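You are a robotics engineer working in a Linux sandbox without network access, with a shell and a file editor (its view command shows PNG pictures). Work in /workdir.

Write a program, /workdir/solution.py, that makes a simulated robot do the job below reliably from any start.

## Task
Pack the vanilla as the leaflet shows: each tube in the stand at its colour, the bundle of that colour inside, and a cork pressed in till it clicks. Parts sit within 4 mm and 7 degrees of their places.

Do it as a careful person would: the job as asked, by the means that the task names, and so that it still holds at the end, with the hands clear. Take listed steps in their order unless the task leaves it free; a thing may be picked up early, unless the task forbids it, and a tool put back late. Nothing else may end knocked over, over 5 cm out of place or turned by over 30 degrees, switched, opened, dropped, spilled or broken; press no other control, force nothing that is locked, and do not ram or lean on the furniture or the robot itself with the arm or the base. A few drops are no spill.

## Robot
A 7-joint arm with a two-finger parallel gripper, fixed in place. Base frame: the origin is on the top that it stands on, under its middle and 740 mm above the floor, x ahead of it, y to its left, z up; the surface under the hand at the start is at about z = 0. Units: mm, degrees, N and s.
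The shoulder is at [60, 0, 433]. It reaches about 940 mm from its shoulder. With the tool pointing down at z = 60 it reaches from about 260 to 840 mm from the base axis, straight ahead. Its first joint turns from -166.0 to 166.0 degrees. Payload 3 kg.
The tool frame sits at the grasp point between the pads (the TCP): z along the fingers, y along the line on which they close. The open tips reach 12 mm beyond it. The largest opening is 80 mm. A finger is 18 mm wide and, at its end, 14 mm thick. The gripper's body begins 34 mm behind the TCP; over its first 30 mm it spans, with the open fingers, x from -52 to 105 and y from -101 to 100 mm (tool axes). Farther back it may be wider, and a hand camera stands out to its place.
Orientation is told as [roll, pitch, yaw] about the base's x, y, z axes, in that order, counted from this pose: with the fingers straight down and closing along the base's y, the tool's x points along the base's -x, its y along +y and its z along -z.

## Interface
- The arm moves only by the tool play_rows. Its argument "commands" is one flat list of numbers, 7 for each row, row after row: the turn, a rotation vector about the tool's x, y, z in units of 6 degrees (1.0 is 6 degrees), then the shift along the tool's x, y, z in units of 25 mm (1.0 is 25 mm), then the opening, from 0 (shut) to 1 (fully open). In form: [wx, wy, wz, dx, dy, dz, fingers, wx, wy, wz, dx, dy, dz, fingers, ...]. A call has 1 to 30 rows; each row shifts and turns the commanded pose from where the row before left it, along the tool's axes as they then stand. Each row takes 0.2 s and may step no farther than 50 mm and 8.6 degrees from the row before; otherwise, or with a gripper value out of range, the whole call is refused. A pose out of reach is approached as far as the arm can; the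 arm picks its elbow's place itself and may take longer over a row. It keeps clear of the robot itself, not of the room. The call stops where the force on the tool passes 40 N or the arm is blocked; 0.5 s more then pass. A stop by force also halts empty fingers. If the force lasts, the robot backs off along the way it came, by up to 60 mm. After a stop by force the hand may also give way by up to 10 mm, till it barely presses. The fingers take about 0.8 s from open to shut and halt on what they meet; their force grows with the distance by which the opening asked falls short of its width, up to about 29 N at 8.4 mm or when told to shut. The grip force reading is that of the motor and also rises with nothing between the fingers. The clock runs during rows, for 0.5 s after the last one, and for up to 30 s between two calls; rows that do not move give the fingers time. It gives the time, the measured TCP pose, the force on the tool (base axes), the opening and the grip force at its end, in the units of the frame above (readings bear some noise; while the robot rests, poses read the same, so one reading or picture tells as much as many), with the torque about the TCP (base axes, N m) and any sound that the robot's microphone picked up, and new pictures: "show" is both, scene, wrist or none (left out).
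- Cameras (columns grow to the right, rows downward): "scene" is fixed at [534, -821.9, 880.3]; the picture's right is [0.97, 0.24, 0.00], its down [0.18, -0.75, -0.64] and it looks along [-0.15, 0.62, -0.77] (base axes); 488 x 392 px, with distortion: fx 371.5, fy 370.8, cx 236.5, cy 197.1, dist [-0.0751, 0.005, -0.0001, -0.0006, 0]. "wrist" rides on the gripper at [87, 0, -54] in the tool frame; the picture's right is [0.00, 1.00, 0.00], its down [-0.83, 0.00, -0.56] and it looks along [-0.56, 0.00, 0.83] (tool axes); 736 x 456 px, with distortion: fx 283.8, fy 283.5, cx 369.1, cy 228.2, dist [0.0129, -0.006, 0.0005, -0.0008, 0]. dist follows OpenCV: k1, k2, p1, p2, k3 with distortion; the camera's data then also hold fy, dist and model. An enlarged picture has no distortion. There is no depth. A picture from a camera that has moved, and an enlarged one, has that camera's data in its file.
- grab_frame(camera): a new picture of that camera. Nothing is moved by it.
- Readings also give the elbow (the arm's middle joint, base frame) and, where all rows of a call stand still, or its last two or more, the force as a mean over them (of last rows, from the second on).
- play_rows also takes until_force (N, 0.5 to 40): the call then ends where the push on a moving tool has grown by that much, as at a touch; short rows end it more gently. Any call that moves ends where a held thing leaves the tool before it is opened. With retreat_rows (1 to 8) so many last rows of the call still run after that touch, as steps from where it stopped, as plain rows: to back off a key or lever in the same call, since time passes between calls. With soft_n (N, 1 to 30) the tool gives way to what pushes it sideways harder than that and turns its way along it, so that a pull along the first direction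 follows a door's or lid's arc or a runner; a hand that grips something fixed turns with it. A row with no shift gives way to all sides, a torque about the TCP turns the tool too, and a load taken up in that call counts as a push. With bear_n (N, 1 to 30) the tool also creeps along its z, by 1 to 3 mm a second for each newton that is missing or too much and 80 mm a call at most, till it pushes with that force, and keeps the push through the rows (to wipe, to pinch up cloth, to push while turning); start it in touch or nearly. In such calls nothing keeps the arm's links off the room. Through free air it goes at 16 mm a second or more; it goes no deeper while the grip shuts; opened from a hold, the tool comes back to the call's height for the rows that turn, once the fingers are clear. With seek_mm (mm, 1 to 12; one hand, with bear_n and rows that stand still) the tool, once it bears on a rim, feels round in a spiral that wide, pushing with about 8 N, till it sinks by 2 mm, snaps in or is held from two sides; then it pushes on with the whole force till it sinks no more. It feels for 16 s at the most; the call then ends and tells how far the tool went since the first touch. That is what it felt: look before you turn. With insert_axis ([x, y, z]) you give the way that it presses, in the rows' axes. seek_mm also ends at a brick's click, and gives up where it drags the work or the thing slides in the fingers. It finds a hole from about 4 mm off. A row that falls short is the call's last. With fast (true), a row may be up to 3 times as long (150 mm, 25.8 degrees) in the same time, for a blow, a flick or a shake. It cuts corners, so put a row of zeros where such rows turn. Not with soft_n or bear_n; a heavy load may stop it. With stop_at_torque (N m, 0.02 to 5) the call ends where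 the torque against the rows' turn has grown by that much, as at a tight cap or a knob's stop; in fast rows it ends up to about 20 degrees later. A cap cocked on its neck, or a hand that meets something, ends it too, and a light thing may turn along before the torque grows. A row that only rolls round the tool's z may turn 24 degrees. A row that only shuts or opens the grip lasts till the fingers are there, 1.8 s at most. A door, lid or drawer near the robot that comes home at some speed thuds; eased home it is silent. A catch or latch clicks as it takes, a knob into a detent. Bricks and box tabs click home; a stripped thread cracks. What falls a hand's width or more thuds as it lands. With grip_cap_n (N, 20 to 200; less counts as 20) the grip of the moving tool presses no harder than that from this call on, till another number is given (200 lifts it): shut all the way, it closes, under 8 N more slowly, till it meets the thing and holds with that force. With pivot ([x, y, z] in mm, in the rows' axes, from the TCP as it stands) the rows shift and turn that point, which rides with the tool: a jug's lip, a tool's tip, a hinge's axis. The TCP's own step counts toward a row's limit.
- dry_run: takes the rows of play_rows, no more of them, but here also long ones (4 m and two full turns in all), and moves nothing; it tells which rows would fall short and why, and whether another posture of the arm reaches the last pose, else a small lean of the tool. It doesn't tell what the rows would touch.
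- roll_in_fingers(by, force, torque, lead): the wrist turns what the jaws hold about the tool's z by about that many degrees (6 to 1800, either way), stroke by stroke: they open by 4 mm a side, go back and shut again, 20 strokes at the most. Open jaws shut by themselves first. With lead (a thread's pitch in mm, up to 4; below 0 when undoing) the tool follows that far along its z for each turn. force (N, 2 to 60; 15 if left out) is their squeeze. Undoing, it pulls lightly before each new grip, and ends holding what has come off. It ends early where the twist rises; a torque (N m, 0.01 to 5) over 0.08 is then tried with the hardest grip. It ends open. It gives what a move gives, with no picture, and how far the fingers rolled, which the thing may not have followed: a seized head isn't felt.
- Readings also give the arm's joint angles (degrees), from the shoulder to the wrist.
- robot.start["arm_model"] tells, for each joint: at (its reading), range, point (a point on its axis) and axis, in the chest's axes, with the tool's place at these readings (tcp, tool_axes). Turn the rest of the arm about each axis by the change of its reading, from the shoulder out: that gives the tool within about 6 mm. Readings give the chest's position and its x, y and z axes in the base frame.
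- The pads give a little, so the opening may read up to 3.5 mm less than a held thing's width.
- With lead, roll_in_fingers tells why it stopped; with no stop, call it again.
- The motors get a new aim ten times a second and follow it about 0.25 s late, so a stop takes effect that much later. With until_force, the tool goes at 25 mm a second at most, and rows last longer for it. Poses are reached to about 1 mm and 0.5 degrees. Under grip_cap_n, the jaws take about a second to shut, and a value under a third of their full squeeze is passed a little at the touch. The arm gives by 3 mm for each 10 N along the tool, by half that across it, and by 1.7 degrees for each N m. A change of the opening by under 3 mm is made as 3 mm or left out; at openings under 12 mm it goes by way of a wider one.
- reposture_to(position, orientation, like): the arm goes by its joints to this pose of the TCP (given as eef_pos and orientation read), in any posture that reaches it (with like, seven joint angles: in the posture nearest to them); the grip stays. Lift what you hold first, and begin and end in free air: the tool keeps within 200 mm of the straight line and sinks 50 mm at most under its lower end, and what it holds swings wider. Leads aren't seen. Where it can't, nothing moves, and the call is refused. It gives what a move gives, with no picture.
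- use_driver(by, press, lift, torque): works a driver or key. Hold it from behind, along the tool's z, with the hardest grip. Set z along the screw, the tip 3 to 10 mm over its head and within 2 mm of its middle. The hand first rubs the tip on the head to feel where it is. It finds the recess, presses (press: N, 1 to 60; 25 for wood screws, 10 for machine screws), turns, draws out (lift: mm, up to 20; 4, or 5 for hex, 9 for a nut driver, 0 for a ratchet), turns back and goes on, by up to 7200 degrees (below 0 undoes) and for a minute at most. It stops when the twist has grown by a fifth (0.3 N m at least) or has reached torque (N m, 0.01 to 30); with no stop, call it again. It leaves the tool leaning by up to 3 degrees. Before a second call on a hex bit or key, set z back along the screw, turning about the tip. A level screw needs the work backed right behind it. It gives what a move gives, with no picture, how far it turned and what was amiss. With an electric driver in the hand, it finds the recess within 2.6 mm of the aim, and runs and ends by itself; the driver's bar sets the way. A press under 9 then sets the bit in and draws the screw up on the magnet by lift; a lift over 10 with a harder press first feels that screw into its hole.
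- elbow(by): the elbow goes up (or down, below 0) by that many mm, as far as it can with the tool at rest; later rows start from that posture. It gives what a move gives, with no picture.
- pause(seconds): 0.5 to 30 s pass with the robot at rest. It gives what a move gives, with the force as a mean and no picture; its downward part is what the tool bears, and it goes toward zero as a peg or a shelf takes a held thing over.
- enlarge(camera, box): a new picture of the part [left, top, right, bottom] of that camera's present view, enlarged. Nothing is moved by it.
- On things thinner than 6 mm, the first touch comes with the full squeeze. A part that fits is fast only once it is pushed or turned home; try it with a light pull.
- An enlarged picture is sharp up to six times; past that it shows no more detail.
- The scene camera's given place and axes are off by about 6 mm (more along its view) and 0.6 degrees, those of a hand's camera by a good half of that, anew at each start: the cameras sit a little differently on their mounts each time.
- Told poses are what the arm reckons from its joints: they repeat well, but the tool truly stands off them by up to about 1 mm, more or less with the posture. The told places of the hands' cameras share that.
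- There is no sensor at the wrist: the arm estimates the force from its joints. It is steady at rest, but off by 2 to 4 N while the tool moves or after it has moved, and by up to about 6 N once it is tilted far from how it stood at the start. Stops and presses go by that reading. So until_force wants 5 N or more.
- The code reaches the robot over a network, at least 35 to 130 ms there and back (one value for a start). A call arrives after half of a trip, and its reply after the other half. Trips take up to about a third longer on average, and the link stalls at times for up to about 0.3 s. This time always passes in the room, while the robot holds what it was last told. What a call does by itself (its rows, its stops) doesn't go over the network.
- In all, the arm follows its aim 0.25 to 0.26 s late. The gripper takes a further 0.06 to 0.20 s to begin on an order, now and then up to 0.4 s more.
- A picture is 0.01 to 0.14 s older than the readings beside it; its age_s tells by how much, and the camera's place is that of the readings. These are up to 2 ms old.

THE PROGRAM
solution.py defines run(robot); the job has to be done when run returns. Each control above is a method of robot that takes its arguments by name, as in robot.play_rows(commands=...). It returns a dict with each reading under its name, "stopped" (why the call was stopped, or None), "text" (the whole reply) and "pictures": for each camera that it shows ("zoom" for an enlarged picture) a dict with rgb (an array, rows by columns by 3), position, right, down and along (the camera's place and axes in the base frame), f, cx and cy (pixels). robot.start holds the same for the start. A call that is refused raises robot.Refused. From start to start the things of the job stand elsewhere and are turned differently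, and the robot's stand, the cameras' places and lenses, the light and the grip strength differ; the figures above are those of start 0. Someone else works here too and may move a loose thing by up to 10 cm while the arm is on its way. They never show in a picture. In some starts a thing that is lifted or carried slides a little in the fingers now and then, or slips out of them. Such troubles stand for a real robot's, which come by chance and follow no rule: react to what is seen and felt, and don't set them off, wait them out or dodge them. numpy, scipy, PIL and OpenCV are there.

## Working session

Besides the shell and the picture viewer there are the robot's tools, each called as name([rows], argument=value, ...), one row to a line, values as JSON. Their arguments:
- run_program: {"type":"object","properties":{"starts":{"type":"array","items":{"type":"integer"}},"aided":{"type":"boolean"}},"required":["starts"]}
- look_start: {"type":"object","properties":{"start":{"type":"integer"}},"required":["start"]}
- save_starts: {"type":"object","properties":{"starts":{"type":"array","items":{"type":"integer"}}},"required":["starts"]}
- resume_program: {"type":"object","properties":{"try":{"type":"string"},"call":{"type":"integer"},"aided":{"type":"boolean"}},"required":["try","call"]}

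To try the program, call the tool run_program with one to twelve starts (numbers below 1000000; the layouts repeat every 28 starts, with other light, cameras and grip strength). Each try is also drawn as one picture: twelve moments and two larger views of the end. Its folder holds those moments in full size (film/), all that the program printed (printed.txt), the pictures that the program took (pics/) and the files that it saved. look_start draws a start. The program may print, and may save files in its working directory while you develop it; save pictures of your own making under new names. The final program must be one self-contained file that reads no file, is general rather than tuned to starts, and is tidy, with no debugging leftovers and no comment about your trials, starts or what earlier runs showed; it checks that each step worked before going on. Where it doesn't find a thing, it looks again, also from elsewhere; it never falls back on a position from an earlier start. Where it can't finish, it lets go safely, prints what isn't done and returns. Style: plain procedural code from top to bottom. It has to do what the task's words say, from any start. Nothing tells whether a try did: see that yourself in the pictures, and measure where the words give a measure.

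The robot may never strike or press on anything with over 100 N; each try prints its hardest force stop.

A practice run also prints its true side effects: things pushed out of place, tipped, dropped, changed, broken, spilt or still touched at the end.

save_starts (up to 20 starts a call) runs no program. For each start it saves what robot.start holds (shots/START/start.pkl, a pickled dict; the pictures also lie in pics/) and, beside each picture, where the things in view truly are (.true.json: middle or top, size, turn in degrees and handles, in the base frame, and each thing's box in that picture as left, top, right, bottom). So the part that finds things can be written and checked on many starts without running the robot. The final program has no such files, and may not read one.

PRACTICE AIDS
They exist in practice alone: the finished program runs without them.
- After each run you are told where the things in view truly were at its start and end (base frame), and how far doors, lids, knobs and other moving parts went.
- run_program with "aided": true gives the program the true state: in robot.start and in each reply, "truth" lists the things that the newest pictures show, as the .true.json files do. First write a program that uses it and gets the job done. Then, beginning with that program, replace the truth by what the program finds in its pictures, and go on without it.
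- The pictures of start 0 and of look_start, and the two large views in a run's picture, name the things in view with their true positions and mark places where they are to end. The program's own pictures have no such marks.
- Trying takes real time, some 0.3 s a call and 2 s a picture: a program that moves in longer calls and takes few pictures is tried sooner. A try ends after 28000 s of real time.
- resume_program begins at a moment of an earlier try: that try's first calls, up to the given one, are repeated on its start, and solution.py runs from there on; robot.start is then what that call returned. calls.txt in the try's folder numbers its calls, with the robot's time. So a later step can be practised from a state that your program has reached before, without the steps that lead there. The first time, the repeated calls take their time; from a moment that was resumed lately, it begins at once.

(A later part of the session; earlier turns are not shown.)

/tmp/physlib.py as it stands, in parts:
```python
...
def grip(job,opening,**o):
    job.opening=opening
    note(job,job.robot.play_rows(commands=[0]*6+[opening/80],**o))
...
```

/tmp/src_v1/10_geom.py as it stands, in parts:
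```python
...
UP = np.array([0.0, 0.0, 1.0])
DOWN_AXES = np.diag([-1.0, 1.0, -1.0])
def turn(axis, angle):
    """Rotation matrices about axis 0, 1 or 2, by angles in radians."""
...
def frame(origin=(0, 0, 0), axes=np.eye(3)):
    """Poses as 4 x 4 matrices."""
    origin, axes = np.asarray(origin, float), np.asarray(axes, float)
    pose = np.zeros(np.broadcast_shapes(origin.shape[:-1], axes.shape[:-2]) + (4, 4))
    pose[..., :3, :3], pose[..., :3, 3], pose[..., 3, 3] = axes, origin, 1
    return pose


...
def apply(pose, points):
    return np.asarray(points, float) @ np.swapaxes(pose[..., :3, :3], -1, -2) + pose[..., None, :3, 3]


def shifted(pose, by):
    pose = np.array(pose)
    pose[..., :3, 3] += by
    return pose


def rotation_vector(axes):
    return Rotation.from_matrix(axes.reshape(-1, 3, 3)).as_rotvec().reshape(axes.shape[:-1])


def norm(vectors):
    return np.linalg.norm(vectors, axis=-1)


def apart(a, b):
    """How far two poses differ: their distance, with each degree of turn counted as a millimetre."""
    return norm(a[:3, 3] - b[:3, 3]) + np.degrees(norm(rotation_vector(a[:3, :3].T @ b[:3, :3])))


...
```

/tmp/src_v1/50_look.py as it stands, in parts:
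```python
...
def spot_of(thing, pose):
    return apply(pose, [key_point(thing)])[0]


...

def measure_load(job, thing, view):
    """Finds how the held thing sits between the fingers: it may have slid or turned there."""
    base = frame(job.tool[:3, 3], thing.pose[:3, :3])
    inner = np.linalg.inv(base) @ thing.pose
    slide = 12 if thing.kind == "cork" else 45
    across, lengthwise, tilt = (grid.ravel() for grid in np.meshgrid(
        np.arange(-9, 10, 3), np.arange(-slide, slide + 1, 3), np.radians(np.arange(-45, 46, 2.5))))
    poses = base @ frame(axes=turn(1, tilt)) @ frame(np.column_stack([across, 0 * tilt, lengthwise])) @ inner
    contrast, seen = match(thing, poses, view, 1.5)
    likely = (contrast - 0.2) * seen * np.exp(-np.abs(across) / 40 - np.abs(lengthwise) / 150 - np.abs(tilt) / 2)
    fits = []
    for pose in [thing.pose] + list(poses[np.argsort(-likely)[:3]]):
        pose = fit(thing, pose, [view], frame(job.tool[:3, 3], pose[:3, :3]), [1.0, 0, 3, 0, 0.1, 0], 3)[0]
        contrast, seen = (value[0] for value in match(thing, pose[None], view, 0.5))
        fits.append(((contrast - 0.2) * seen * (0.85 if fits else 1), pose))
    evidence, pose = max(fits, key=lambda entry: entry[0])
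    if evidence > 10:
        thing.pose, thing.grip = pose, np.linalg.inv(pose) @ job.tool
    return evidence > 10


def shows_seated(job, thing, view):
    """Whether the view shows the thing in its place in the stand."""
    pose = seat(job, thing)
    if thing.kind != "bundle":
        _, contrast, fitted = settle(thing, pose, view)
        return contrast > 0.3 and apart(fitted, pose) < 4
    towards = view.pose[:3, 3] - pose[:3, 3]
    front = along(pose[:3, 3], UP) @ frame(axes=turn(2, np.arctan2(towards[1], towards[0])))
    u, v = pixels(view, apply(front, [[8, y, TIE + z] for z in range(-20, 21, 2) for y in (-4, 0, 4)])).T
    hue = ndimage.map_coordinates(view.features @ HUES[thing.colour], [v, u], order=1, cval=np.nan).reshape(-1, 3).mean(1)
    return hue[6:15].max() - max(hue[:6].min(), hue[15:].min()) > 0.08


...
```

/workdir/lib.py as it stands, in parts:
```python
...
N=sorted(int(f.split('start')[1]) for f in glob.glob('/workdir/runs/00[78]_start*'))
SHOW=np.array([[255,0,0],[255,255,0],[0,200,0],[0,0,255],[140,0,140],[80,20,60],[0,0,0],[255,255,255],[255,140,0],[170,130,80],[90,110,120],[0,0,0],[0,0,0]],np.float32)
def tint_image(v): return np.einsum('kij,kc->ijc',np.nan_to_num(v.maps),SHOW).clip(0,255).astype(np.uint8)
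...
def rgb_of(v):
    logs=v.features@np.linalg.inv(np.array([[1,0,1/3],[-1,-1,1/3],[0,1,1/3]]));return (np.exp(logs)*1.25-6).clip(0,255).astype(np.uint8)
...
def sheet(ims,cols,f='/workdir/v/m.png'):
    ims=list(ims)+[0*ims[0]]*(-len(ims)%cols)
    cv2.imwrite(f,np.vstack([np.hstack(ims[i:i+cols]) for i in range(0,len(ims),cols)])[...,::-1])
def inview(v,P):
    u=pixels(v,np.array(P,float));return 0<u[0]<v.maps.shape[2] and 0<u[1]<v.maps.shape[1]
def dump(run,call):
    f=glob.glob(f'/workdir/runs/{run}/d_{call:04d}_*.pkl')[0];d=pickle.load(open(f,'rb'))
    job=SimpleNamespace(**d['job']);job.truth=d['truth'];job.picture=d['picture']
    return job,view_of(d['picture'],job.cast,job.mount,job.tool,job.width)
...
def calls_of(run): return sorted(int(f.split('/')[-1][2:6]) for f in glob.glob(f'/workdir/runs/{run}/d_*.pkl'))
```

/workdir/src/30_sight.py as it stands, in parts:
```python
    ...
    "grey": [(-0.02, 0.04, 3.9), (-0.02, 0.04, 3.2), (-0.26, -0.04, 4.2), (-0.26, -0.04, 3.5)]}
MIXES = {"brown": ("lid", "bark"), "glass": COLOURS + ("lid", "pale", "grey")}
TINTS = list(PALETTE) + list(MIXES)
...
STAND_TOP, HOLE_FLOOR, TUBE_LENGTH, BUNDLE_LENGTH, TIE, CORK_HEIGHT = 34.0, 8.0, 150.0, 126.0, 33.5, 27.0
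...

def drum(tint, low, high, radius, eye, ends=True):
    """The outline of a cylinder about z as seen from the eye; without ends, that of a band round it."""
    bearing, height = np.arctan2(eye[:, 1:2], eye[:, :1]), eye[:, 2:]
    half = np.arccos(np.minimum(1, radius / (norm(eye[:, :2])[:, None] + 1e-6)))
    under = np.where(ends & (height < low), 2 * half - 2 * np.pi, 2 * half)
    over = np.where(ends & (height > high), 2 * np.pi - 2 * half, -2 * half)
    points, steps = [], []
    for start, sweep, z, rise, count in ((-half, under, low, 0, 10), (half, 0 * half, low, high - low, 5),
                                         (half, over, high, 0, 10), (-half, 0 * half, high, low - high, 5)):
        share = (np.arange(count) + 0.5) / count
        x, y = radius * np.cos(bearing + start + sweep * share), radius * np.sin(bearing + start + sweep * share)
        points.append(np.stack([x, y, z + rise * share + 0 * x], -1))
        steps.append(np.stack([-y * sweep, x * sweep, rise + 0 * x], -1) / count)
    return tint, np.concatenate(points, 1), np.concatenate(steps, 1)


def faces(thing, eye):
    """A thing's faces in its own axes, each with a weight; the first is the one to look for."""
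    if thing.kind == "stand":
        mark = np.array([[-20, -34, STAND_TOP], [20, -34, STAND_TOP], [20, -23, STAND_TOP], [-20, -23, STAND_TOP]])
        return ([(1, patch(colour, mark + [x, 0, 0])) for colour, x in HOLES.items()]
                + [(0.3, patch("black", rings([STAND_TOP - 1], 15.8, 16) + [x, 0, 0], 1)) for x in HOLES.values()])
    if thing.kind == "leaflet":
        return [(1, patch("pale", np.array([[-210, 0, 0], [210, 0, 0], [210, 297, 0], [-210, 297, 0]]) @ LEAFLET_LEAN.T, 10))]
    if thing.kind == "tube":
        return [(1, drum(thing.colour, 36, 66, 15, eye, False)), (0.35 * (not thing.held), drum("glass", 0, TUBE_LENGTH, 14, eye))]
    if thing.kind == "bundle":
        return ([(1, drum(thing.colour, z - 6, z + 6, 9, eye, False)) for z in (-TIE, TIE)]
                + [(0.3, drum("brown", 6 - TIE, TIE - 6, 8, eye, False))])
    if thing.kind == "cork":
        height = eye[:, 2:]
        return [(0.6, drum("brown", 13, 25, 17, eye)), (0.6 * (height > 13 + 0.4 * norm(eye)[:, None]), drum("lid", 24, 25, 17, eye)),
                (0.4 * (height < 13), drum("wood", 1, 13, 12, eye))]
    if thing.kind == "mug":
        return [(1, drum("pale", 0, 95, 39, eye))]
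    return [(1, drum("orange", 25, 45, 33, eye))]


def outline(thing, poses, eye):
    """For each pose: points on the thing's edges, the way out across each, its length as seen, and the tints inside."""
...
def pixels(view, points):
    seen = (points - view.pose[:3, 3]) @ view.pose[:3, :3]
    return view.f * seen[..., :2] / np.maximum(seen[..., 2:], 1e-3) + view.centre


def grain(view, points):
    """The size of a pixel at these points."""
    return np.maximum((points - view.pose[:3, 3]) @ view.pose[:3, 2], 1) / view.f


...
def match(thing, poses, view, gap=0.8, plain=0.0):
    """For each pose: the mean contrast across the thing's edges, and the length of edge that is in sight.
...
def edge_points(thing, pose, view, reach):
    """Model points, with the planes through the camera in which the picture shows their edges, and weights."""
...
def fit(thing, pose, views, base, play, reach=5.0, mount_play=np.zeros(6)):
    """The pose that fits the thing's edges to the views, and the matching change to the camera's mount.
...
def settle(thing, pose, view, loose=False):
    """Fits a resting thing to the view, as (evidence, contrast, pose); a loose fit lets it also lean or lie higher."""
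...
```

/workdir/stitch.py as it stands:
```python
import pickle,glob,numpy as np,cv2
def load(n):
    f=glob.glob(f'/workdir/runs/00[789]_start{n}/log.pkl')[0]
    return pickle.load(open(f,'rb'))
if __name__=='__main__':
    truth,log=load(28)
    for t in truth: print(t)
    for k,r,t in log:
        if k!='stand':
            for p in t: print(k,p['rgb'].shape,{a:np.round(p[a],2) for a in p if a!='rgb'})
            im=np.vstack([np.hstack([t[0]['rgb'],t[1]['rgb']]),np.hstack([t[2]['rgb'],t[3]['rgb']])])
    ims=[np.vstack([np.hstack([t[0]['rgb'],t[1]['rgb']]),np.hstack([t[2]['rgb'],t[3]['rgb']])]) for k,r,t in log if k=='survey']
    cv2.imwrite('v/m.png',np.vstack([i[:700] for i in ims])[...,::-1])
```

View /workdir/v/m.png

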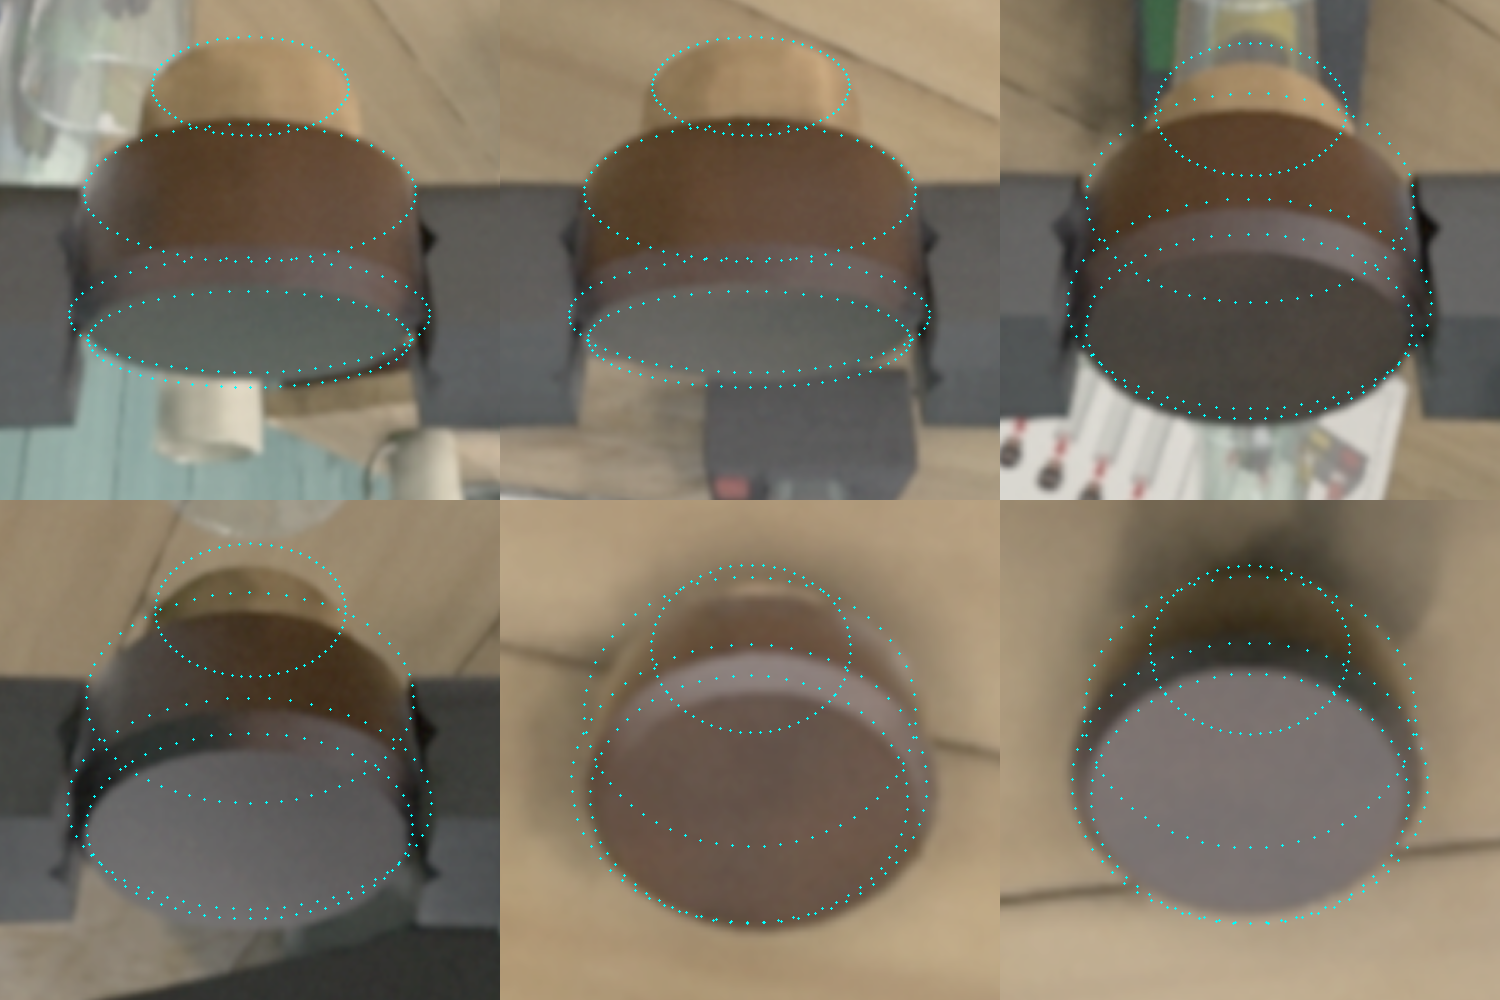

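```bash
cd /workdir; python3 - <<'EOF'
s=open('/workdir/src/30_sight.py').read()
old=s[s.index('        return [(1, drum(thing.colour, 36, 66'):s.index('    if thing.kind == "mug":')]
new='''        return [(1, drum(thing.colour, 36, 66, 15, eye, False)), (0.35, drum("glass", 0, TUBE_LENGTH, 14.7, eye, count=12))]
    if thing.kind == "bundle":
        return ([(1, drum(thing.colour, z - 6, z + 6, 9, eye, False)) for z in (-TIE, TIE)]
                + [(0.3, drum("brown", 6 - TIE, TIE - 6, 8, eye, False))])
    if thing.kind == "cork":
        rise = (eye[:, 2:] - 13) / norm(eye)[:, None]
        return [(0.6, drum("brown", 13, 25.3, 16.8, eye)), (0.5 * (rise > 0.25), drum("lid", 26.4, 26.5, 15.2, eye)),
                (0.4 * (rise < 0.75), drum("wood", 0, np.where(rise > 0, 2, 13), 11.5, eye))]
'''
s=s.replace(old,new)
s=s.replace("def drum(tint, low, high, radius, eye, ends=True):","def drum(tint, low, high, radius, eye, ends=True, count=5):")
old=s[s.index("    for start, sweep, z, rise, count in"):s.index("    return tint, np.concatenate(points, 1)")]
new='''    for start, sweep, z, rise, n in ((-half, under, low, 0, 10), (half, 0 * half, low, high - low, count),
                                     (half, over, high, 0, 10), (-half, 0 * half, high, low - high, count)):
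        share = (np.arange(n) + 0.5) / n
        x, y = radius * np.cos(bearing + start + sweep * share), radius * np.sin(bearing + start + sweep * share)
        points.append(np.stack([x, y, z + rise * share + 0 * x], -1))
        steps.append(np.stack([-y * sweep, x * sweep, rise + 0 * x], -1) / n)
'''
s=s.replace(old,new)
open('/workdir/src/30_sight.py','w').write(s)
s=open('/workdir/src/50_look.py').read()
old=s[s.index("def measure_load("):s.index("def shows_seated(")]
new='''def measure_load(job, thing, view):
    """Finds how the held thing sits between the fingers, where it may have slid or turned; tells whether it shows."""
    base = frame(job.tool[:3, 3], thing.pose[:3, :3])
    inner = np.linalg.inv(base) @ thing.pose
    slide = 12 if thing.kind == "cork" else 45
    across, lengthwise, tilt = (grid.ravel() for grid in np.meshgrid(
        np.arange(-9, 10, 3), np.arange(-slide, slide + 1, 3), np.radians(np.arange(-45, 46, 2.5))))
    poses = base @ frame(axes=turn(1, tilt)) @ frame(np.column_stack([across, 0 * tilt, lengthwise])) @ inner
    contrast, seen = match(thing, poses, view, 1.5, 0.3)
    likely = (contrast - 0.2) * seen * np.exp(-np.abs(across) / 40 - np.abs(lengthwise) / 150 - np.abs(tilt) / 2)
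    fits = [fit(thing, thing.pose, [view], base, [0.6, 0, 0.6, 0, 0.015, 0], 2)[0]]
    fits += [fit(thing, pose, [view], frame(job.tool[:3, 3], pose[:3, :3]), [1.5, 0, 3, 0, 0.1, 0], 3)[0]
             for pose in [thing.pose, *poses[np.argsort(-likely)[:5]]]]
    contrast, seen = match(thing, np.array(fits), view, 0.4, 0.6)
    evidence = (contrast - 0.2) * seen * [1 if k == 0 else 0.88 - apart(pose, thing.pose) / 400 for k, pose in enumerate(fits)]
    if contrast[evidence.argmax()] > 0.3:
        thing.pose = fits[evidence.argmax()]
        thing.grip = np.linalg.inv(thing.pose) @ job.tool
    return contrast[evidence.argmax()] > 0.3


'''
open('/workdir/src/50_look.py','w').write(s.replace(old,new))
EOF
cat > thand.py <<'EOF'
from lib import *
from multiprocessing import Pool
def mid(t): return apply(t.pose,[np.mean(BODIES[t.kind][:2])*UP])[0]
def one(a):
    run,c=a;job,v=dump(run,c);t=[t for t in job.things if t.held][0]
    T=min([x for x in job.truth if t.kind in x['name']],key=lambda x:norm(mid(t)-x['centre']))
    ok=measure_load(job,t,v);ok=measure_load(job,t,v);ref=t.pose.copy()
    e=(mid(t)-T['centre'])@job.tool[:3,:3]
    con,seen=match(t,ref[None],v,0.4,0.6)
    out=f"{run[-6:]} {c:3d} {t.name:13s} {ok:d} con {con[0]:.2f} e {e[0]:4.1f} {e[2]:4.1f} tilt {np.degrees(np.arccos(min(1,abs(ref[2,2])))):.1f}/{T['tilt']} grip {t.grip[0,3]:.1f} {t.grip[2,3]:.1f} {np.degrees(rotation_vector(t.grip[:3,:3]@DOWN_AXES)[1]):.1f} |"
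    rng=np.random.default_rng(c);tip=[BODIES[t.kind][0]*UP]
    for sz,ang in ((4,0),(2,4),(8 if t.kind=='cork' else 20,5),(4,20)):
        base=frame(job.tool[:3,3],ref[:3,:3])
        t.pose=base@frame([rng.normal()*1.5,0,sz*rng.choice([-1,1])],turn(1,np.radians(ang*rng.choice([-1,1]))))@np.linalg.inv(base)@ref
        ok=measure_load(job,t,v);d=(apply(t.pose,tip)-apply(ref,tip))[0]@ref[:3,:3]
        out+=f" {d[0]:4.1f},{d[2]:4.1f}{'' if ok else '!'}"
    return out
if __name__=='__main__':
    L=[]
    for run in sys.argv[2:] or [f'013_start{k}' for k in range(4)]:
        for c in calls_of(run):
            d=pickle.load(open(glob.glob(f'runs/{run}/d_{c:04d}_*')[0],'rb'))
            if any(t.held and t.kind in sys.argv[1] for t in d['job']['things']): L.append((run,c))
    with Pool(2) as p:
        for o in p.imap(one,L[::1+len(L)//36]): print(o,flush=True)
EOF
export OMP_NUM_THREADS=1 OPENBLAS_NUM_THREADS=1; time timeout 550 python3 thand.py tube,bundle,cork
```

```text
start0  69 red tube      1 con 0.68 e  0.0  0.0 tilt 0.4/1 grip -0.1 128.0 0.3 | -0.5, 0.2 -0.3,-0.2 -3.2, 7.0 -0.6,-0.7
start0 107 yellow tube   1 con 0.68 e -0.5 -0.8 tilt 0.0/0 grip 0.1 128.2 -0.1 |  0.2,-0.7  0.5,-0.8  0.7,-0.3  0.2,-0.8
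start0 128 yellow tube   1 con 0.74 e -0.4 -0.2 tilt 0.2/0 grip -0.1 128.1 0.3 |  0.0,-0.2 -0.2,-0.7  0.0,-0.5  0.2,-0.0
start0 163 green tube    1 con 0.74 e -0.5 -0.5 tilt 0.3/0 grip 0.2 128.1 -0.2 |  0.1,-0.2  0.0,-0.0 -0.9, 2.7  0.1, 0.0
start0 195 blue tube     1 con 0.71 e  0.2 -0.6 tilt 0.4/0 grip 0.1 128.2 -0.1 |  0.2,-0.6  0.2,-0.2  0.3,-0.3  0.4, 0.1
start0 201 blue tube     1 con 0.62 e -0.4 -0.9 tilt 0.5/2 grip 2.8 126.0 0.1 |  2.3,-4.0 -2.2,-0.8 -2.9,-1.0 -1.2,-0.2
start0 260 yellow bundle 1 con 0.66 e -0.7  0.1 tilt 0.1/1 grip -8.5 34.3 -45.1 |  0.3,-0.4 -2.4, 0.1 -1.8,-0.0 -2.4, 0.1
start0 316 blue bundle   1 con 0.77 e -1.9  1.5 tilt 1.6/180 grip -11.3 33.2 -46.6 |  0.6,-0.1  0.2,-0.0 -1.4, 0.1 -0.9, 0.1
start0 345 cork          1 con 0.43 e -0.1 -0.3 tilt 0.3/0 grip 0.0 25.1 -14.9 | 10.3,-3.2 11.9,-3.3  9.9,-2.7  4.4,-1.1
start0 356 cork          1 con 0.41 e -0.4 -0.2 tilt 0.2/0 grip 0.0 25.1 -14.9 |  0.8,-0.2  1.4,-0.4  2.9,-1.0  6.6,-2.1
start0 364 cork          1 con 0.44 e -0.2 -0.2 tilt 0.3/3 grip 0.2 25.3 -12.4 |  8.5,-3.2  8.9,-3.3 10.6,-3.9  9.9,-3.6
start0 385 cork          1 con 0.58 e -1.7  0.7 tilt 0.1/0 grip -3.0 25.2 0.2 |  0.4, 0.0 -0.1, 0.2  1.4,-0.6  1.8,-0.9
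start0 422 cork          1 con 0.49 e  0.7 -0.7 tilt 0.6/0 grip -0.4 24.6 -0.2 |  4.4,-2.4  1.6,-0.8  8.1,-4.0  1.0,-0.6
start1  98 red tube      1 con 0.78 e -0.7 -0.5 tilt 0.5/1 grip 0.1 128.1 -0.2 | -1.8, 4.0  0.0,-0.2 -0.2, 0.9  0.7,-1.6
start1 126 yellow tube   1 con 0.58 e -1.1  1.8 tilt 0.2/0 grip -3.0 128.5 -41.8 |  0.8,-1.3  0.6,-0.9  1.2,-1.4  1.1,-1.3
start1 162 green tube    1 con 0.74 e  0.5  0.5 tilt 0.7/0 grip -0.2 127.8 -14.5 | -1.0, 2.0  0.2,-1.8 -1.0, 1.8 -0.8, 1.3
start1 185 green tube    1 con 0.61 e  0.1  0.1 tilt 0.3/0 grip -0.1 128.0 0.3 |  0.8,-2.2  2.0,-5.0  0.3,-0.5  1.7,-3.6
start2  56 red tube      1 con 0.75 e -0.1  1.2 tilt 0.5/1 grip 0.2 128.1 -0.4 | -0.3, 1.4 -0.1,-1.3 -1.2, 2.9 -0.3, 1.0
start2  80 yellow tube   1 con 0.69 e -0.3 -0.0 tilt 0.3/0 grip 0.2 128.1 -0.2 |  2.0,-3.9  0.9,-0.9  1.8,-4.1  1.0,-2.4
start2 115 green tube    1 con 0.68 e  0.8  1.4 tilt 0.1/0 grip 0.6 129.4 -15.1 |  2.4,-3.9  0.0, 0.7  0.4, 0.5  0.0, 0.8
start2 142 blue tube     1 con 0.69 e  0.5  2.1 tilt 0.2/0 grip 0.5 129.8 -30.2 |  0.1, 0.3 -0.1, 0.4  0.9,-2.6  1.2,-1.8
start2 172 red bundle    1 con 0.68 e  0.3  0.8 tilt 0.5/179 grip -8.4 35.6 -45.4 | -0.2, 0.2 -1.6, 0.2 -0.9, 0.1  0.6, 0.0
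start2 228 green bundle  1 con 0.58 e  0.7  0.9 tilt 0.8/180 grip -8.6 36.2 -45.6 | -1.1, 0.2 -2.5, 0.2 -0.1,-0.0 -3.8, 0.4
start3  57 red tube      1 con 0.71 e  0.2  0.2 tilt 0.5/0 grip 0.2 128.1 -0.5 | -1.0, 0.9 -1.3,-0.3 -0.7,-0.3 -0.2, 0.2
start3  88 yellow tube   1 con 0.70 e -0.5  0.5 tilt 0.4/0 grip 0.1 128.0 -0.3 | -0.1, 0.7  1.0,-4.4  1.0,-2.5  0.7,-2.7
start3 111 green tube    1 con 0.71 e -1.1  0.3 tilt 0.4/1 grip 0.3 128.2 -0.6 |  0.4,-0.1  0.2,-0.4  0.3, 0.4  1.4,-3.3
start3 144 blue tube     1 con 0.66 e -0.6  0.7 tilt 0.5/0 grip -0.1 127.9 0.2 | -1.2, 0.3  0.2,-2.0  0.5,-1.7 -0.6,-1.4
start3 176 red bundle    1 con 0.86 e -1.7  1.8 tilt 0.9/0 grip -11.6 33.9 -45.9 | -0.2, 0.0 -2.5, 0.3 -0.3, 0.0 -0.6, 0.1
start3 233 green bundle  1 con 0.76 e -0.4  0.8 tilt 0.4/0 grip -8.6 33.7 -44.8 |  0.9,-0.0  0.6, 0.0 -1.3, 0.3 -1.2, 0.3
start3 284 cork          1 con 0.46 e  1.1 -0.9 tilt 1.0/1 grip -0.0 26.0 -14.1 |  5.6,-1.5  2.2, 1.4  3.3,-0.7  1.8, 1.5
start3 294 cork          1 con 0.48 e -0.2 -1.0 tilt 2.4/1 grip 0.3 25.9 -12.5 | 10.5,-3.7  9.8,-3.4  7.9,-2.8  8.1,-2.8
start3 305 cork          1 con 0.46 e  0.4 -0.6 tilt 0.5/1 grip 0.2 25.9 -14.4 | -3.9, 4.5  0.5,-0.4  0.0,-0.2 -10.5,-2.3!
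start3 316 cork          1 con 0.49 e -1.4  1.1 tilt 1.4/1 grip -2.9 27.1 -13.7 |  0.0,-0.1 -3.7, 1.2  0.6,-0.4 -1.2, 0.2
start3 326 cork          1 con 0.46 e -2.0  1.0 tilt 0.7/1 grip -3.1 27.0 -14.2 | -0.8, 0.5 -2.2, 0.9 -0.5, 0.2 -1.4,-8.9
start3 336 cork          1 con 0.52 e  0.7 -1.1 tilt 1.1/1 grip 0.1 25.5 -13.8 | -0.7, 0.1 -1.7, 0.6  0.7,-0.4 -1.8, 0.6
real	1m25.569s
user	2m38.510s
sys	0m7.218s
```

```bash
cd /workdir; python3 - <<'EOF'
s=open('/workdir/src/30_sight.py').read()
old=s[s.index('        rise = (eye[:, 2:] - 13)'):s.index('    if thing.kind == "mug":')]
new='''        rise = (eye[:, 2:] - 26) / norm(eye)[:, None]
        return [(0.6, drum("brown", 13, 25.3 - thing.held, 16.8, eye, not thing.held)),
                (0.5 * (rise > 0), drum("glass" if thing.held else "lid", 26.4, 26.5, 15.2, eye)),
                (0.4 * (rise < 0.7), drum("wood", 0, 13, 11.5, eye, False, top=False))]
'''
EOF
python3 - <<'EOF'
s=open('/workdir/src/30_sight.py').read()
old=s[s.index('        rise = (eye[:, 2:] - 13)'):s.index('    if thing.kind == "mug":')]
new='''        rise = (eye[:, 2:] - 26) / norm(eye)[:, None]
        head = drum("brown", 13, 24.4, 16.8, eye, False) if thing.held else drum("brown", 13, 25.3, 16.8, eye)
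        stem = drum("wood", 0, np.clip(13 - 16 * rise, 0, 13), 11.5, eye, False)
        return [(0.6, head), (0.5 * (rise > 0), drum("gloss" if thing.held else "lid", 26.4, 26.5, 15.2, eye)),
                (0.5 * (rise < 0.7), (stem[0], np.delete(stem[1], np.s_[15:25], 1), np.delete(stem[2], np.s_[15:25], 1)))]
'''
s=s.replace(old,new)
s=s.replace('MIXES = {"brown": ("lid", "bark"), ','MIXES = {"brown": ("lid", "bark"), "gloss": ("lid", "grey"), ')
open('/workdir/src/30_sight.py','w').write(s)
s=open('/workdir/src/50_look.py').read()
s=s.replace("[1.5, 0, 3, 0, 0.1, 0], 3)[0]","[8, 0, 12, 0, 0.25, 0], 3)[0]").replace("view, 0.4, 0.6)","view, 0.4, 0.8)").replace("view, 1.5, 0.3)","view, 1.2, 0.5)")
open('/workdir/src/50_look.py','w').write(s)
EOF
sed -i 's/\[0,0,0\],\[0,0,0\]\],np.float32)/[0,0,0],[0,0,0],[0,0,0]],np.float32)/' lib.py
export OMP_NUM_THREADS=1 OPENBLAS_NUM_THREADS=1; time timeout 550 python3 thand.py tube,bundle,cork
```

```text
start0  69 red tube      1 con 0.68 e  0.0  0.0 tilt 0.4/1 grip -0.1 128.0 0.3 |  0.2,-0.1  0.1,-1.1  0.3,-0.0  0.1,-0.3
start0 107 yellow tube   1 con 0.68 e -0.5 -0.8 tilt 0.0/0 grip 0.1 128.2 -0.1 |  0.6,-0.5  0.5,-0.7  0.7,-0.5  0.5,-0.7
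start0 128 yellow tube   1 con 0.74 e -0.4 -0.2 tilt 0.2/0 grip -0.1 128.1 0.3 |  0.1,-0.3  0.1,-0.2  0.0,-0.4  0.0,-0.3
start0 163 green tube    1 con 0.74 e -0.5 -0.5 tilt 0.3/0 grip 0.2 128.1 -0.2 |  0.1, 0.0  0.1, 0.1  0.1, 0.1  0.1, 0.1
start0 195 blue tube     1 con 0.71 e  0.2 -0.6 tilt 0.4/0 grip 0.1 128.2 -0.1 |  1.5,-3.9  0.3,-0.4  0.3,-0.4  0.4,-0.3
start0 201 blue tube     1 con 0.58 e -2.5  1.5 tilt 0.1/2 grip 0.2 128.4 -0.5 | -4.1, 1.2 -3.9, 1.4 -4.0, 1.4 -3.7, 1.5
start0 260 yellow bundle 1 con 0.66 e -0.7  0.1 tilt 0.1/1 grip -8.5 34.3 -45.1 | -1.7,-0.0 -2.7, 0.1 -1.5,-0.1 -2.7, 0.1
start0 316 blue bundle   1 con 0.69 e -0.6  0.5 tilt 0.2/180 grip -8.6 33.8 -44.8 |  2.5,-0.1 -1.1, 0.4 -1.2, 0.4 -1.4, 0.5
start0 345 cork          1 con 0.52 e  0.0 -0.1 tilt 0.2/0 grip 0.1 25.3 -15.0 |  0.8,-0.4  1.2,-0.5 -1.0, 0.2 -0.4, 0.0
start0 356 cork          1 con 0.45 e -0.3 -0.1 tilt 0.2/0 grip 0.1 25.2 -15.0 | -0.5,-0.1  1.4,-0.6 -0.3,-0.2 -0.3,-0.2
start0 364 cork          1 con 0.49 e  0.8 -0.4 tilt 2.1/3 grip 0.9 25.3 -14.3 | -0.2, 0.1 -0.2, 0.1  0.1,-0.2  1.1,-0.3
start0 385 cork          1 con 0.57 e -1.6  0.8 tilt 0.1/0 grip -2.9 25.3 0.2 |  1.9,-0.7  1.5,-0.6  1.6,-0.6  1.7,-0.7
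start0 422 cork          1 con 0.52 e -1.4  0.7 tilt 0.9/0 grip -2.2 26.1 1.3 |  0.7,-0.4  0.4,-0.2  0.2,-0.1  0.3,-0.2
start1  98 red tube      1 con 0.78 e -0.7 -0.5 tilt 0.5/1 grip 0.1 128.1 -0.2 | -1.8, 4.0  0.0, 0.2 -0.0, 0.5 -0.0, 0.4
start1 126 yellow tube   1 con 0.59 e -2.1  4.9 tilt 1.2/0 grip -7.1 130.0 -43.1 | -0.4, 0.6  0.1,-0.4 -0.5, 0.8 -0.5, 0.8
start1 162 green tube    1 con 0.74 e  0.5  0.5 tilt 0.7/0 grip -0.2 127.8 -14.5 | -0.8, 1.5 -0.7, 1.4 -1.5, 3.1 -1.1, 2.3
start1 185 green tube    1 con 0.61 e  0.1  0.1 tilt 0.3/0 grip -0.1 128.0 0.3 |  0.5,-1.5  0.6,-1.8  0.2,-0.6  0.7,-2.0
start2  56 red tube      1 con 0.75 e -0.1  1.2 tilt 0.5/1 grip 0.2 128.1 -0.4 | -0.3, 1.6 -0.3, 1.8 -0.4, 1.9 -0.4, 2.1
start2  80 yellow tube   1 con 0.69 e -0.3 -0.0 tilt 0.3/0 grip 0.2 128.1 -0.2 |  2.0,-3.9  0.8,-0.9  0.9,-1.1  0.7,-0.6
start2 115 green tube    1 con 0.68 e  1.2  0.8 tilt 0.4/0 grip 1.6 128.9 -14.6 |  2.2,-3.9 -0.0,-0.1 -0.1, 0.1 -0.0, 0.0
start2 142 blue tube     1 con 0.70 e  0.6  1.8 tilt 0.2/0 grip 1.1 129.6 -29.8 | -0.1, 0.3 -0.1, 0.4 -0.1, 0.3 -0.1, 0.3
start2 172 red bundle    1 con 0.68 e  0.2  0.8 tilt 1.2/179 grip -8.9 35.4 -46.1 | -0.1, 0.0  0.3,-0.0  0.8,-0.1  0.1,-0.0
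start2 228 green bundle  1 con 0.57 e  0.5  1.1 tilt 1.1/180 grip -9.1 36.2 -45.9 | -1.1, 0.1 -0.9, 0.1 -1.0, 0.1 -1.0, 0.1
start3  57 red tube      1 con 0.71 e  0.2  0.2 tilt 0.5/0 grip 0.2 128.1 -0.5 | -0.1,-0.1 -0.2,-0.2 -0.1,-0.1 -0.1,-0.6
start3  88 yellow tube   1 con 0.70 e -0.5  0.5 tilt 0.4/0 grip 0.1 128.0 -0.3 | -1.6, 4.0 -0.2, 0.2 -0.2, 0.2 -0.1, 0.3
start3 111 green tube    1 con 0.71 e -1.1  0.3 tilt 0.4/1 grip 0.3 128.2 -0.6 |  0.5,-0.0  0.5, 0.0  0.5, 0.1  0.5, 0.1
start3 144 blue tube     1 con 0.66 e -0.6  0.7 tilt 0.5/0 grip -0.1 127.9 0.2 |  0.2,-1.6  0.3,-1.8  0.2,-2.0  0.2,-1.8
start3 176 red bundle    1 con 0.86 e -1.7  1.8 tilt 1.0/0 grip -11.6 33.9 -45.9 | -0.7, 0.1 -0.6, 0.1 -0.1, 0.0  0.1,-0.0
start3 233 green bundle  1 con 0.76 e -0.4  0.8 tilt 0.4/0 grip -8.6 33.7 -44.8 |  0.3, 0.1  0.2, 0.1 -0.6, 0.2  0.1, 0.2
start3 284 cork          1 con 0.57 e -2.3  1.7 tilt 1.9/1 grip -3.7 27.6 -13.2 |  0.1,-0.1 -0.7, 0.3 -0.2, 0.0 -0.8, 0.3
start3 294 cork          1 con 0.50 e -0.1 -1.1 tilt 2.9/1 grip 0.5 25.8 -12.0 |  0.2,-0.1  1.0,-0.4  0.3,-0.1  0.6,-0.2
start3 305 cork          1 con 0.54 e  1.0 -0.5 tilt 0.2/1 grip 0.8 26.2 -14.7 |  0.8,-0.2  0.3,-0.1  0.8,-0.3  0.6,-0.2
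start3 316 cork          1 con 0.52 e  1.9 -2.8 tilt 6.8/1 grip 2.2 23.9 -8.3 | -0.2,-2.4  1.3,-3.1  1.3,-3.1 -0.4, 0.5
start3 326 cork          1 con 0.56 e -1.2  0.9 tilt 1.7/1 grip -2.0 27.1 -13.2 |  0.6,-0.2  2.0,-0.6  0.3,-0.1 -0.1, 0.1
start3 336 cork          1 con 0.57 e  0.1 -0.2 tilt 1.4/1 grip -0.7 26.2 -13.5 |  1.4,-0.4  1.0,-0.3  0.6,-0.2  1.0,-0.3
real	1m20.513s
user	2m30.490s
sys	0m6.981s
```

```bash
cd /workdir; cat > t.py <<'EOF'
from lib import *
ims=[]
for run,c,g in [('013_start1',126,(0,128,-42)),('013_start0',201,(0,128,0)),('013_start3',176,(-8.5,34,-45)),('013_start3',284,(0,25,-15))]:
    job,v=dump(run,c);t=[t for t in job.things if t.held][0]
    im=(255*(rgb_of(v)/255.)**.7).astype(np.uint8)
    t.pose=job.tool@np.linalg.inv(frame([g[0],0,g[1]],turn(1,np.radians(g[2]))@DOWN_AXES))
    a=fit(t,t.pose,[v],frame(job.tool[:3,3],t.pose[:3,:3]),[0.6,0,0.6,0,.015,0],2)[0]
    b=fit(t,t.pose,[v],frame(job.tool[:3,3],t.pose[:3,:3]),[8,0,12,0,.25,0],3)[0]
    print(match(t,np.array([a,b]),v,.4,.8),(np.linalg.inv(b)@job.tool)[:3,3].round(1))
    big=cv2.resize(im,None,fx=3,fy=3,interpolation=cv2.INTER_CUBIC)
    for p,col in((a,(0,255,255)),(b,(255,0,0))):
        pts,out,L,_=outline(t,p[None],v.pose[:3,3])
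        for u,l in zip(pixels(v,pts[0]),L[0]):
            if l>.02: cv2.circle(big,tuple(int(x) for x in (u*3+1)*8),12,col,-1,cv2.LINE_AA,3)
    y0={'tube':60,'bundle':150,'cork':400}[t.kind]
    ims.append(big[y0:y0+900,369*3-200:369*3+200])
sheet(ims,4)
EOF
timeout 300 python3 t.py
```

```text
(array([0.5236355 , 0.66499063]), array([204.32076289, 206.01282449])) [  1.9  -0.  126.3]
(array([0.57998745, 0.67515657]), array([177.872224  , 180.32354289])) [  1.    0.  126.7]
(array([0.81866377, 0.90135737]), array([127.65348884, 131.25013773])) [-12.    0.   33.7]
(array([0.42510187, 0.63387155]), array([80.94211677, 82.50319761])) [-1.8  0.  26.8]
```

View /workdir/v/m.png

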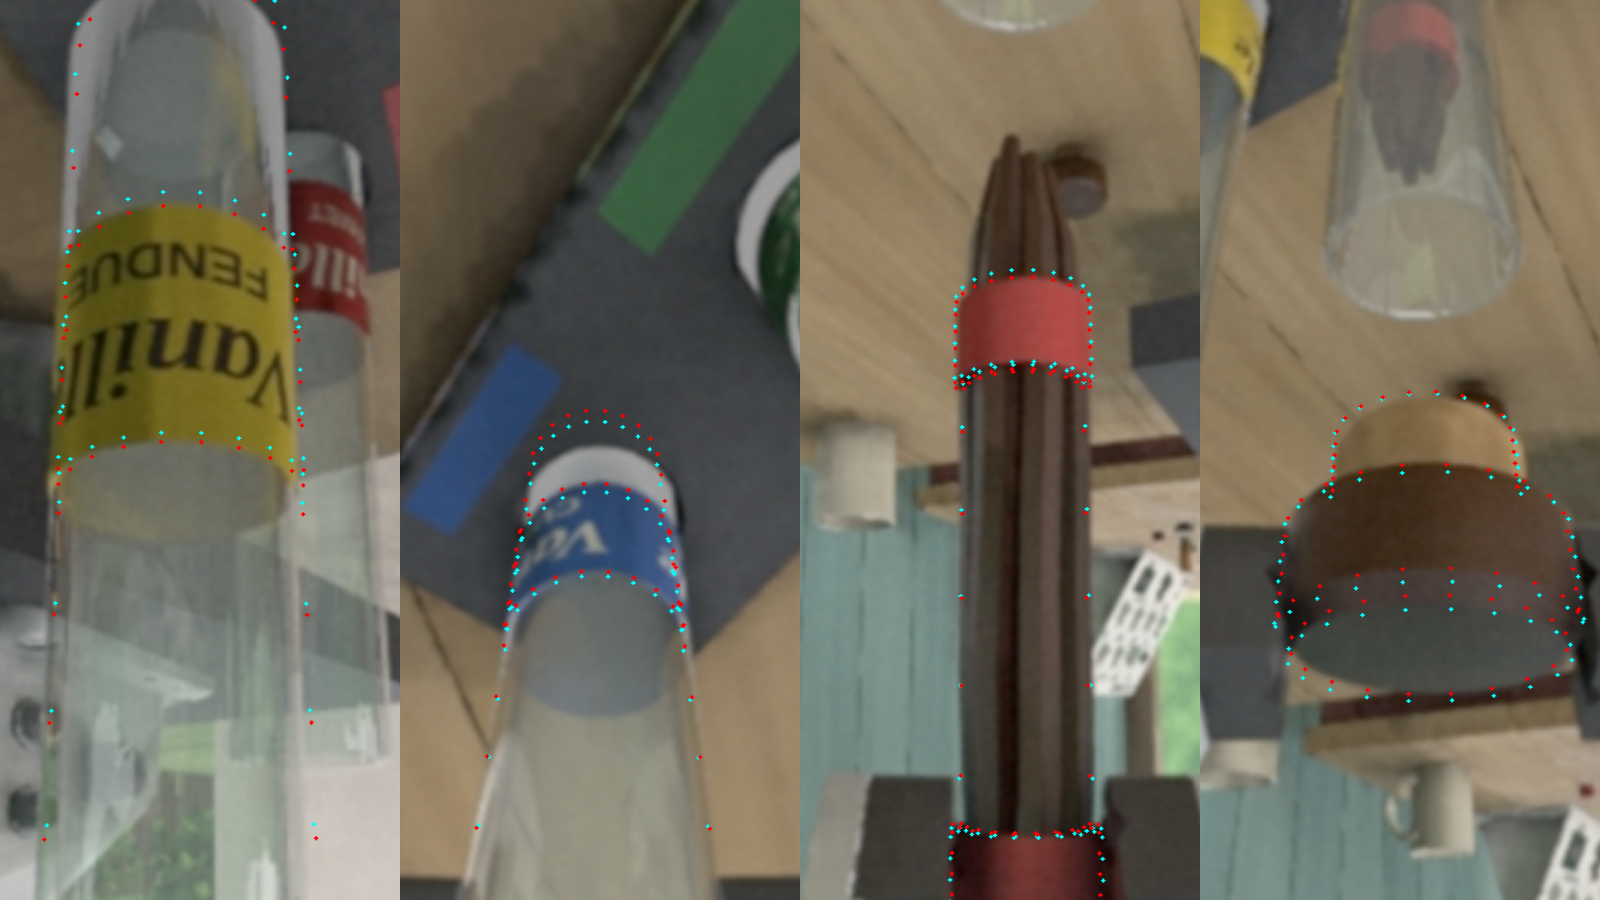

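```bash
cd /workdir; sed -i 's/\[0.6, 0, 0.6, 0, 0.015, 0\], 2)/[0.7, 1, 0.7, 0.01, 0.015, 0], 2)/; s/\[8, 0, 12, 0, 0.25, 0\], 3)/[8, 1, 12, 0.01, 0.25, 0], 3)/' src/50_look.py
cat > t.py <<'EOF'
from lib import *
import collections
R=collections.defaultdict(list)
for run in [f'013_start{k}' for k in range(4)]:
    prev=-9
    for c in calls_of(run):
        d=pickle.load(open(glob.glob(f'runs/{run}/d_{c:04d}_*')[0],'rb'))
        H=[t for t in d['job']['things'] if t.held]
        if not H: continue
        if c-prev<=3: continue
        prev=c
        job,v=dump(run,c);t=[t for t in job.things if t.held][0]
        lean=np.degrees(rotation_vector(t.grip[:3,:3]@DOWN_AXES)[1]);G=min(GRIPS[t.kind],key=lambda g:abs(g[1]-lean)+g[0]*.01+abs(g[3]-t.grip[2,3]))
        t.pose=job.tool@np.linalg.inv(frame([G[2],0,G[3]],turn(1,np.radians(G[1]))@DOWN_AXES))
        # free across the line of sight only
        base=frame(job.tool[:3,3],t.pose[:3,:3])
        a=fit(t,t.pose,[v],base,[1,1,1,.01,.015,0],2)[0]
        b=fit(t,a,[v],base,[8,1,12,.01,.25,0],2)[0]
        sight=spot_of(t,a)-v.pose[:3,3];sight/=norm(sight)
        P,Nn,W=edge_points(t,a,v,1.0)
        res=-(apply(np.linalg.inv(v.pose)@a,P)*Nn).sum(1)
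        k=0
        for j,(w,f) in enumerate(faces(t,apply(np.linalg.inv(a),[v.pose[:3,3]]))):
            n=f[1].shape[1];side=(n-20)//2 if n>20 else 5
            segs={'low':range(0,10),'side':[*range(10,10+side),*range(n-side,n)]}
            if n>20: segs['high']=range(10+side,20+side)
            for s,ix in segs.items():
                ix=np.array(ix)+k;ix=ix[W[ix]>0.3*W[k:k+n].max()+1e-6]
                if len(ix)>2: R[t.kind,j,s].append(np.median(res[ix]))
            k+=n
        R[t.kind,9,'depth'].append((spot_of(t,b)-spot_of(t,t.pose))@sight)
for k in sorted(R): print(k,len(R[k]),np.median(R[k]).round(2),np.std(R[k]).round(2))
EOF
timeout 400 python3 t.py
```

```text
('bundle', 0, 'high') 12 -0.15 0.66
('bundle', 0, 'low') 12 -0.18 0.75
('bundle', 0, 'side') 12 -0.12 0.1
('bundle', 1, 'high') 12 -0.87 0.28
('bundle', 1, 'low') 12 0.16 0.68
('bundle', 1, 'side') 6 -3.15 0.31
('bundle', 2, 'high') 10 0.15 0.63
('bundle', 2, 'low') 10 0.32 0.59
('bundle', 2, 'side') 12 0.1 0.13
('bundle', 9, 'depth') 12 1.02 0.5
('cork', 0, 'high') 20 -0.58 0.63
('cork', 0, 'low') 20 0.43 0.49
('cork', 1, 'high') 20 -0.4 0.4
('cork', 1, 'low') 14 -0.1 0.53
('cork', 2, 'low') 20 -0.89 0.33
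('cork', 2, 'side') 17 0.22 0.14
('cork', 9, 'depth') 20 0.73 0.77
('tube', 0, 'high') 18 -0.11 0.35
('tube', 0, 'low') 18 0.02 0.38
('tube', 0, 'side') 18 0.08 0.15
('tube', 1, 'high') 9 -0.22 0.24
('tube', 1, 'low') 17 -0.03 0.29
('tube', 1, 'side') 18 0.26 0.15
('tube', 9, 'depth') 18 -0.51 0.99
```

```bash
cd /workdir; python3 - <<'EOF'
s=open('/workdir/src/30_sight.py').read()
s=s.replace('drum("glass", 0, TUBE_LENGTH, 14.7,','drum("glass", 0, TUBE_LENGTH, 14.9,').replace("drum(thing.colour, z - 6, z + 6, 9, eye, False)","drum(thing.colour, z - 5.8, z + 5.8, 8.85, eye, False)")
s=s.replace('drum("brown", 13, 24.4, 16.8, eye, False) if thing.held else drum("brown", 13, 25.3, 16.8, eye)','drum("brown", 12.6, 23.9, 16.8, eye, False) if thing.held else drum("brown", 12.6, 25, 16.8, eye)')
s=s.replace('drum("wood", 0, np.clip(13 - 16 * rise, 0, 13), 11.5,','drum("wood", 1.2, np.clip(13 - 16 * rise, 2, 13), 11.7,').replace('26.4, 26.5, 15.2, eye','26.2, 26.3, 15, eye')
open('/workdir/src/30_sight.py','w').write(s)
EOF
cat > ttrack.py <<'EOF'
from lib import *
from multiprocessing import Pool
def mid(t,p): return apply(p,[np.mean(BODIES[t.kind][:2])*UP])[0]
def one(a):
    run,c=a;job,v=dump(run,c);out=[];rng=np.random.default_rng(c)
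    S=[x for x in job.truth if 'stand' in x['name']]
    ev,con,p=settle(job.stand,job.stand.pose,v)
    if S and ev>60: out.append(('stand',grain(v,p[:3,3]),ev,con,norm(p[:2,3]-S[0]['centre'][:2]),0,0))
    for t in job.things:
        if t.held or t.placed or t.pose is None or t.kind in('mug','orange'): continue
        P=spot_of(t,t.pose)
        if not(inview(v,P) and .1<grain(v,P)<1.0): continue
        T=[x for x in job.truth if t.kind in x['name'] and (t.colour or '') in x['name']]
        if not T: continue
        T=min(T,key=lambda x:norm(mid(t,t.pose)-x['centre']))
        if norm(mid(t,t.pose)-T['centre'])>8: continue
        target=norm((job.tool[:3,3]+55*job.tool[:3,2]-t.pose[:3,3])[:2])<45 and job.tool[2,3]<190
        for absent in(0,1):
            a=rng.uniform(0,6.28);d=rng.uniform(12,50) if absent else 2
            ev,con,p=settle(t,shifted(t.pose,[d*np.cos(a),d*np.sin(a),0]),v)
            e=norm((mid(t,p)-T['centre'])[:2])
            if absent and e<5: continue
            out.append((t.kind+(' absent' if absent else ' target' if target else ''),grain(v,P),ev,con,e,match(t,p[None],v,.8,.5)[0][0],match(t,p[None],v,.8)[1][0]))
    return out
if __name__=='__main__':
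    L=[(r,c) for r in sys.argv[1:] or [f'013_start{k}' for k in range(4)] for c in calls_of(r)]
    with Pool(2) as p: R=sum(p.map(one,L),[])
    for k in sorted({r[0] for r in R}):
        A=np.array([r[1:] for r in R if r[0]==k]);q=lambda i:np.percentile(A[:,i],[0,5,50,95,100]).round(2).tolist()
        print(k,len(A),'con',q(2),'mixed',q(4),'err',q(3))
    A=np.array([r[1:] for r in R if r[0]=='stand'])
    for g0,g1 in((0,.8),(.8,1.2),(1.2,1.5),(1.5,3)):
        for e0,e1 in((60,120),(120,200),(200,300),(300,999)):
            m=(A[:,0]>g0)&(A[:,0]<=g1)&(A[:,1]>e0)&(A[:,1]<=e1)
            if m.any(): print(g0,e0,m.sum(),np.percentile(A[m,3],[50,90,100]).round(1))
EOF
export OMP_NUM_THREADS=1 OPENBLAS_NUM_THREADS=1; time timeout 550 python3 ttrack.py
```

```text
bundle 57 con [0.49, 0.57, 0.73, 0.8, 0.85] mixed [0.69, 0.74, 0.82, 0.87, 0.89] err [0.08, 0.35, 1.35, 2.75, 4.27]
bundle absent 76 con [-0.06, -0.04, 0.01, 0.07, 0.13] mixed [0.01, 0.1, 0.21, 0.34, 0.52] err [10.4, 14.57, 31.93, 49.04, 56.41]
bundle target 23 con [0.57, 0.6, 0.72, 0.78, 0.8] mixed [0.73, 0.76, 0.82, 0.85, 0.86] err [0.17, 0.32, 0.9, 1.58, 2.02]
cork 110 con [0.0, 0.02, 0.37, 0.48, 0.58] mixed [0.0, 0.13, 0.58, 0.65, 0.69] err [0.1, 0.36, 1.14, 3.93, 16.29]
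cork absent 141 con [-0.12, -0.04, 0.0, 0.08, 0.19] mixed [0.0, 0.01, 0.1, 0.23, 0.46] err [5.82, 10.29, 32.77, 51.19, 61.29]
cork target 56 con [0.22, 0.28, 0.35, 0.46, 0.47] mixed [0.46, 0.48, 0.54, 0.63, 0.63] err [0.03, 0.11, 0.83, 1.93, 2.15]
stand 148 con [0.45, 0.62, 0.75, 0.89, 0.94] mixed [0.0, 0.0, 0.0, 0.0, 0.0] err [0.01, 0.27, 1.55, 3.67, 4.84]
tube 62 con [0.33, 0.49, 0.6, 0.79, 0.85] mixed [0.49, 0.65, 0.72, 0.84, 0.87] err [0.03, 0.17, 0.65, 1.75, 2.03]
tube absent 68 con [-0.17, -0.07, 0.01, 0.19, 0.29] mixed [0.0, 0.05, 0.14, 0.41, 0.5] err [10.75, 13.47, 31.31, 51.69, 56.52]
tube target 24 con [0.47, 0.48, 0.54, 0.61, 0.65] mixed [0.64, 0.65, 0.69, 0.72, 0.75] err [0.11, 0.17, 0.53, 1.08, 1.2]
0 60 26 [2.1 2.4 2.5]
0 120 14 [1.3 1.7 2.3]
0 200 1 [1.2 1.2 1.2]
0.8 60 9 [1.1 2.9 3.1]
0.8 120 26 [1.6 2.6 3.5]
0.8 200 30 [1.2 4.  4.8]
1.2 60 2 [2.2 2.3 2.3]
1.2 120 12 [1.7 2.3 3.9]
1.2 200 23 [0.7 3.2 4.8]
1.2 300 1 [4. 4. 4.]
1.5 60 3 [2.3 3.1 3.3]
1.5 120 1 [2. 2. 2.]
real	0m25.586s
user	0m46.203s
sys	0m3.845s
```

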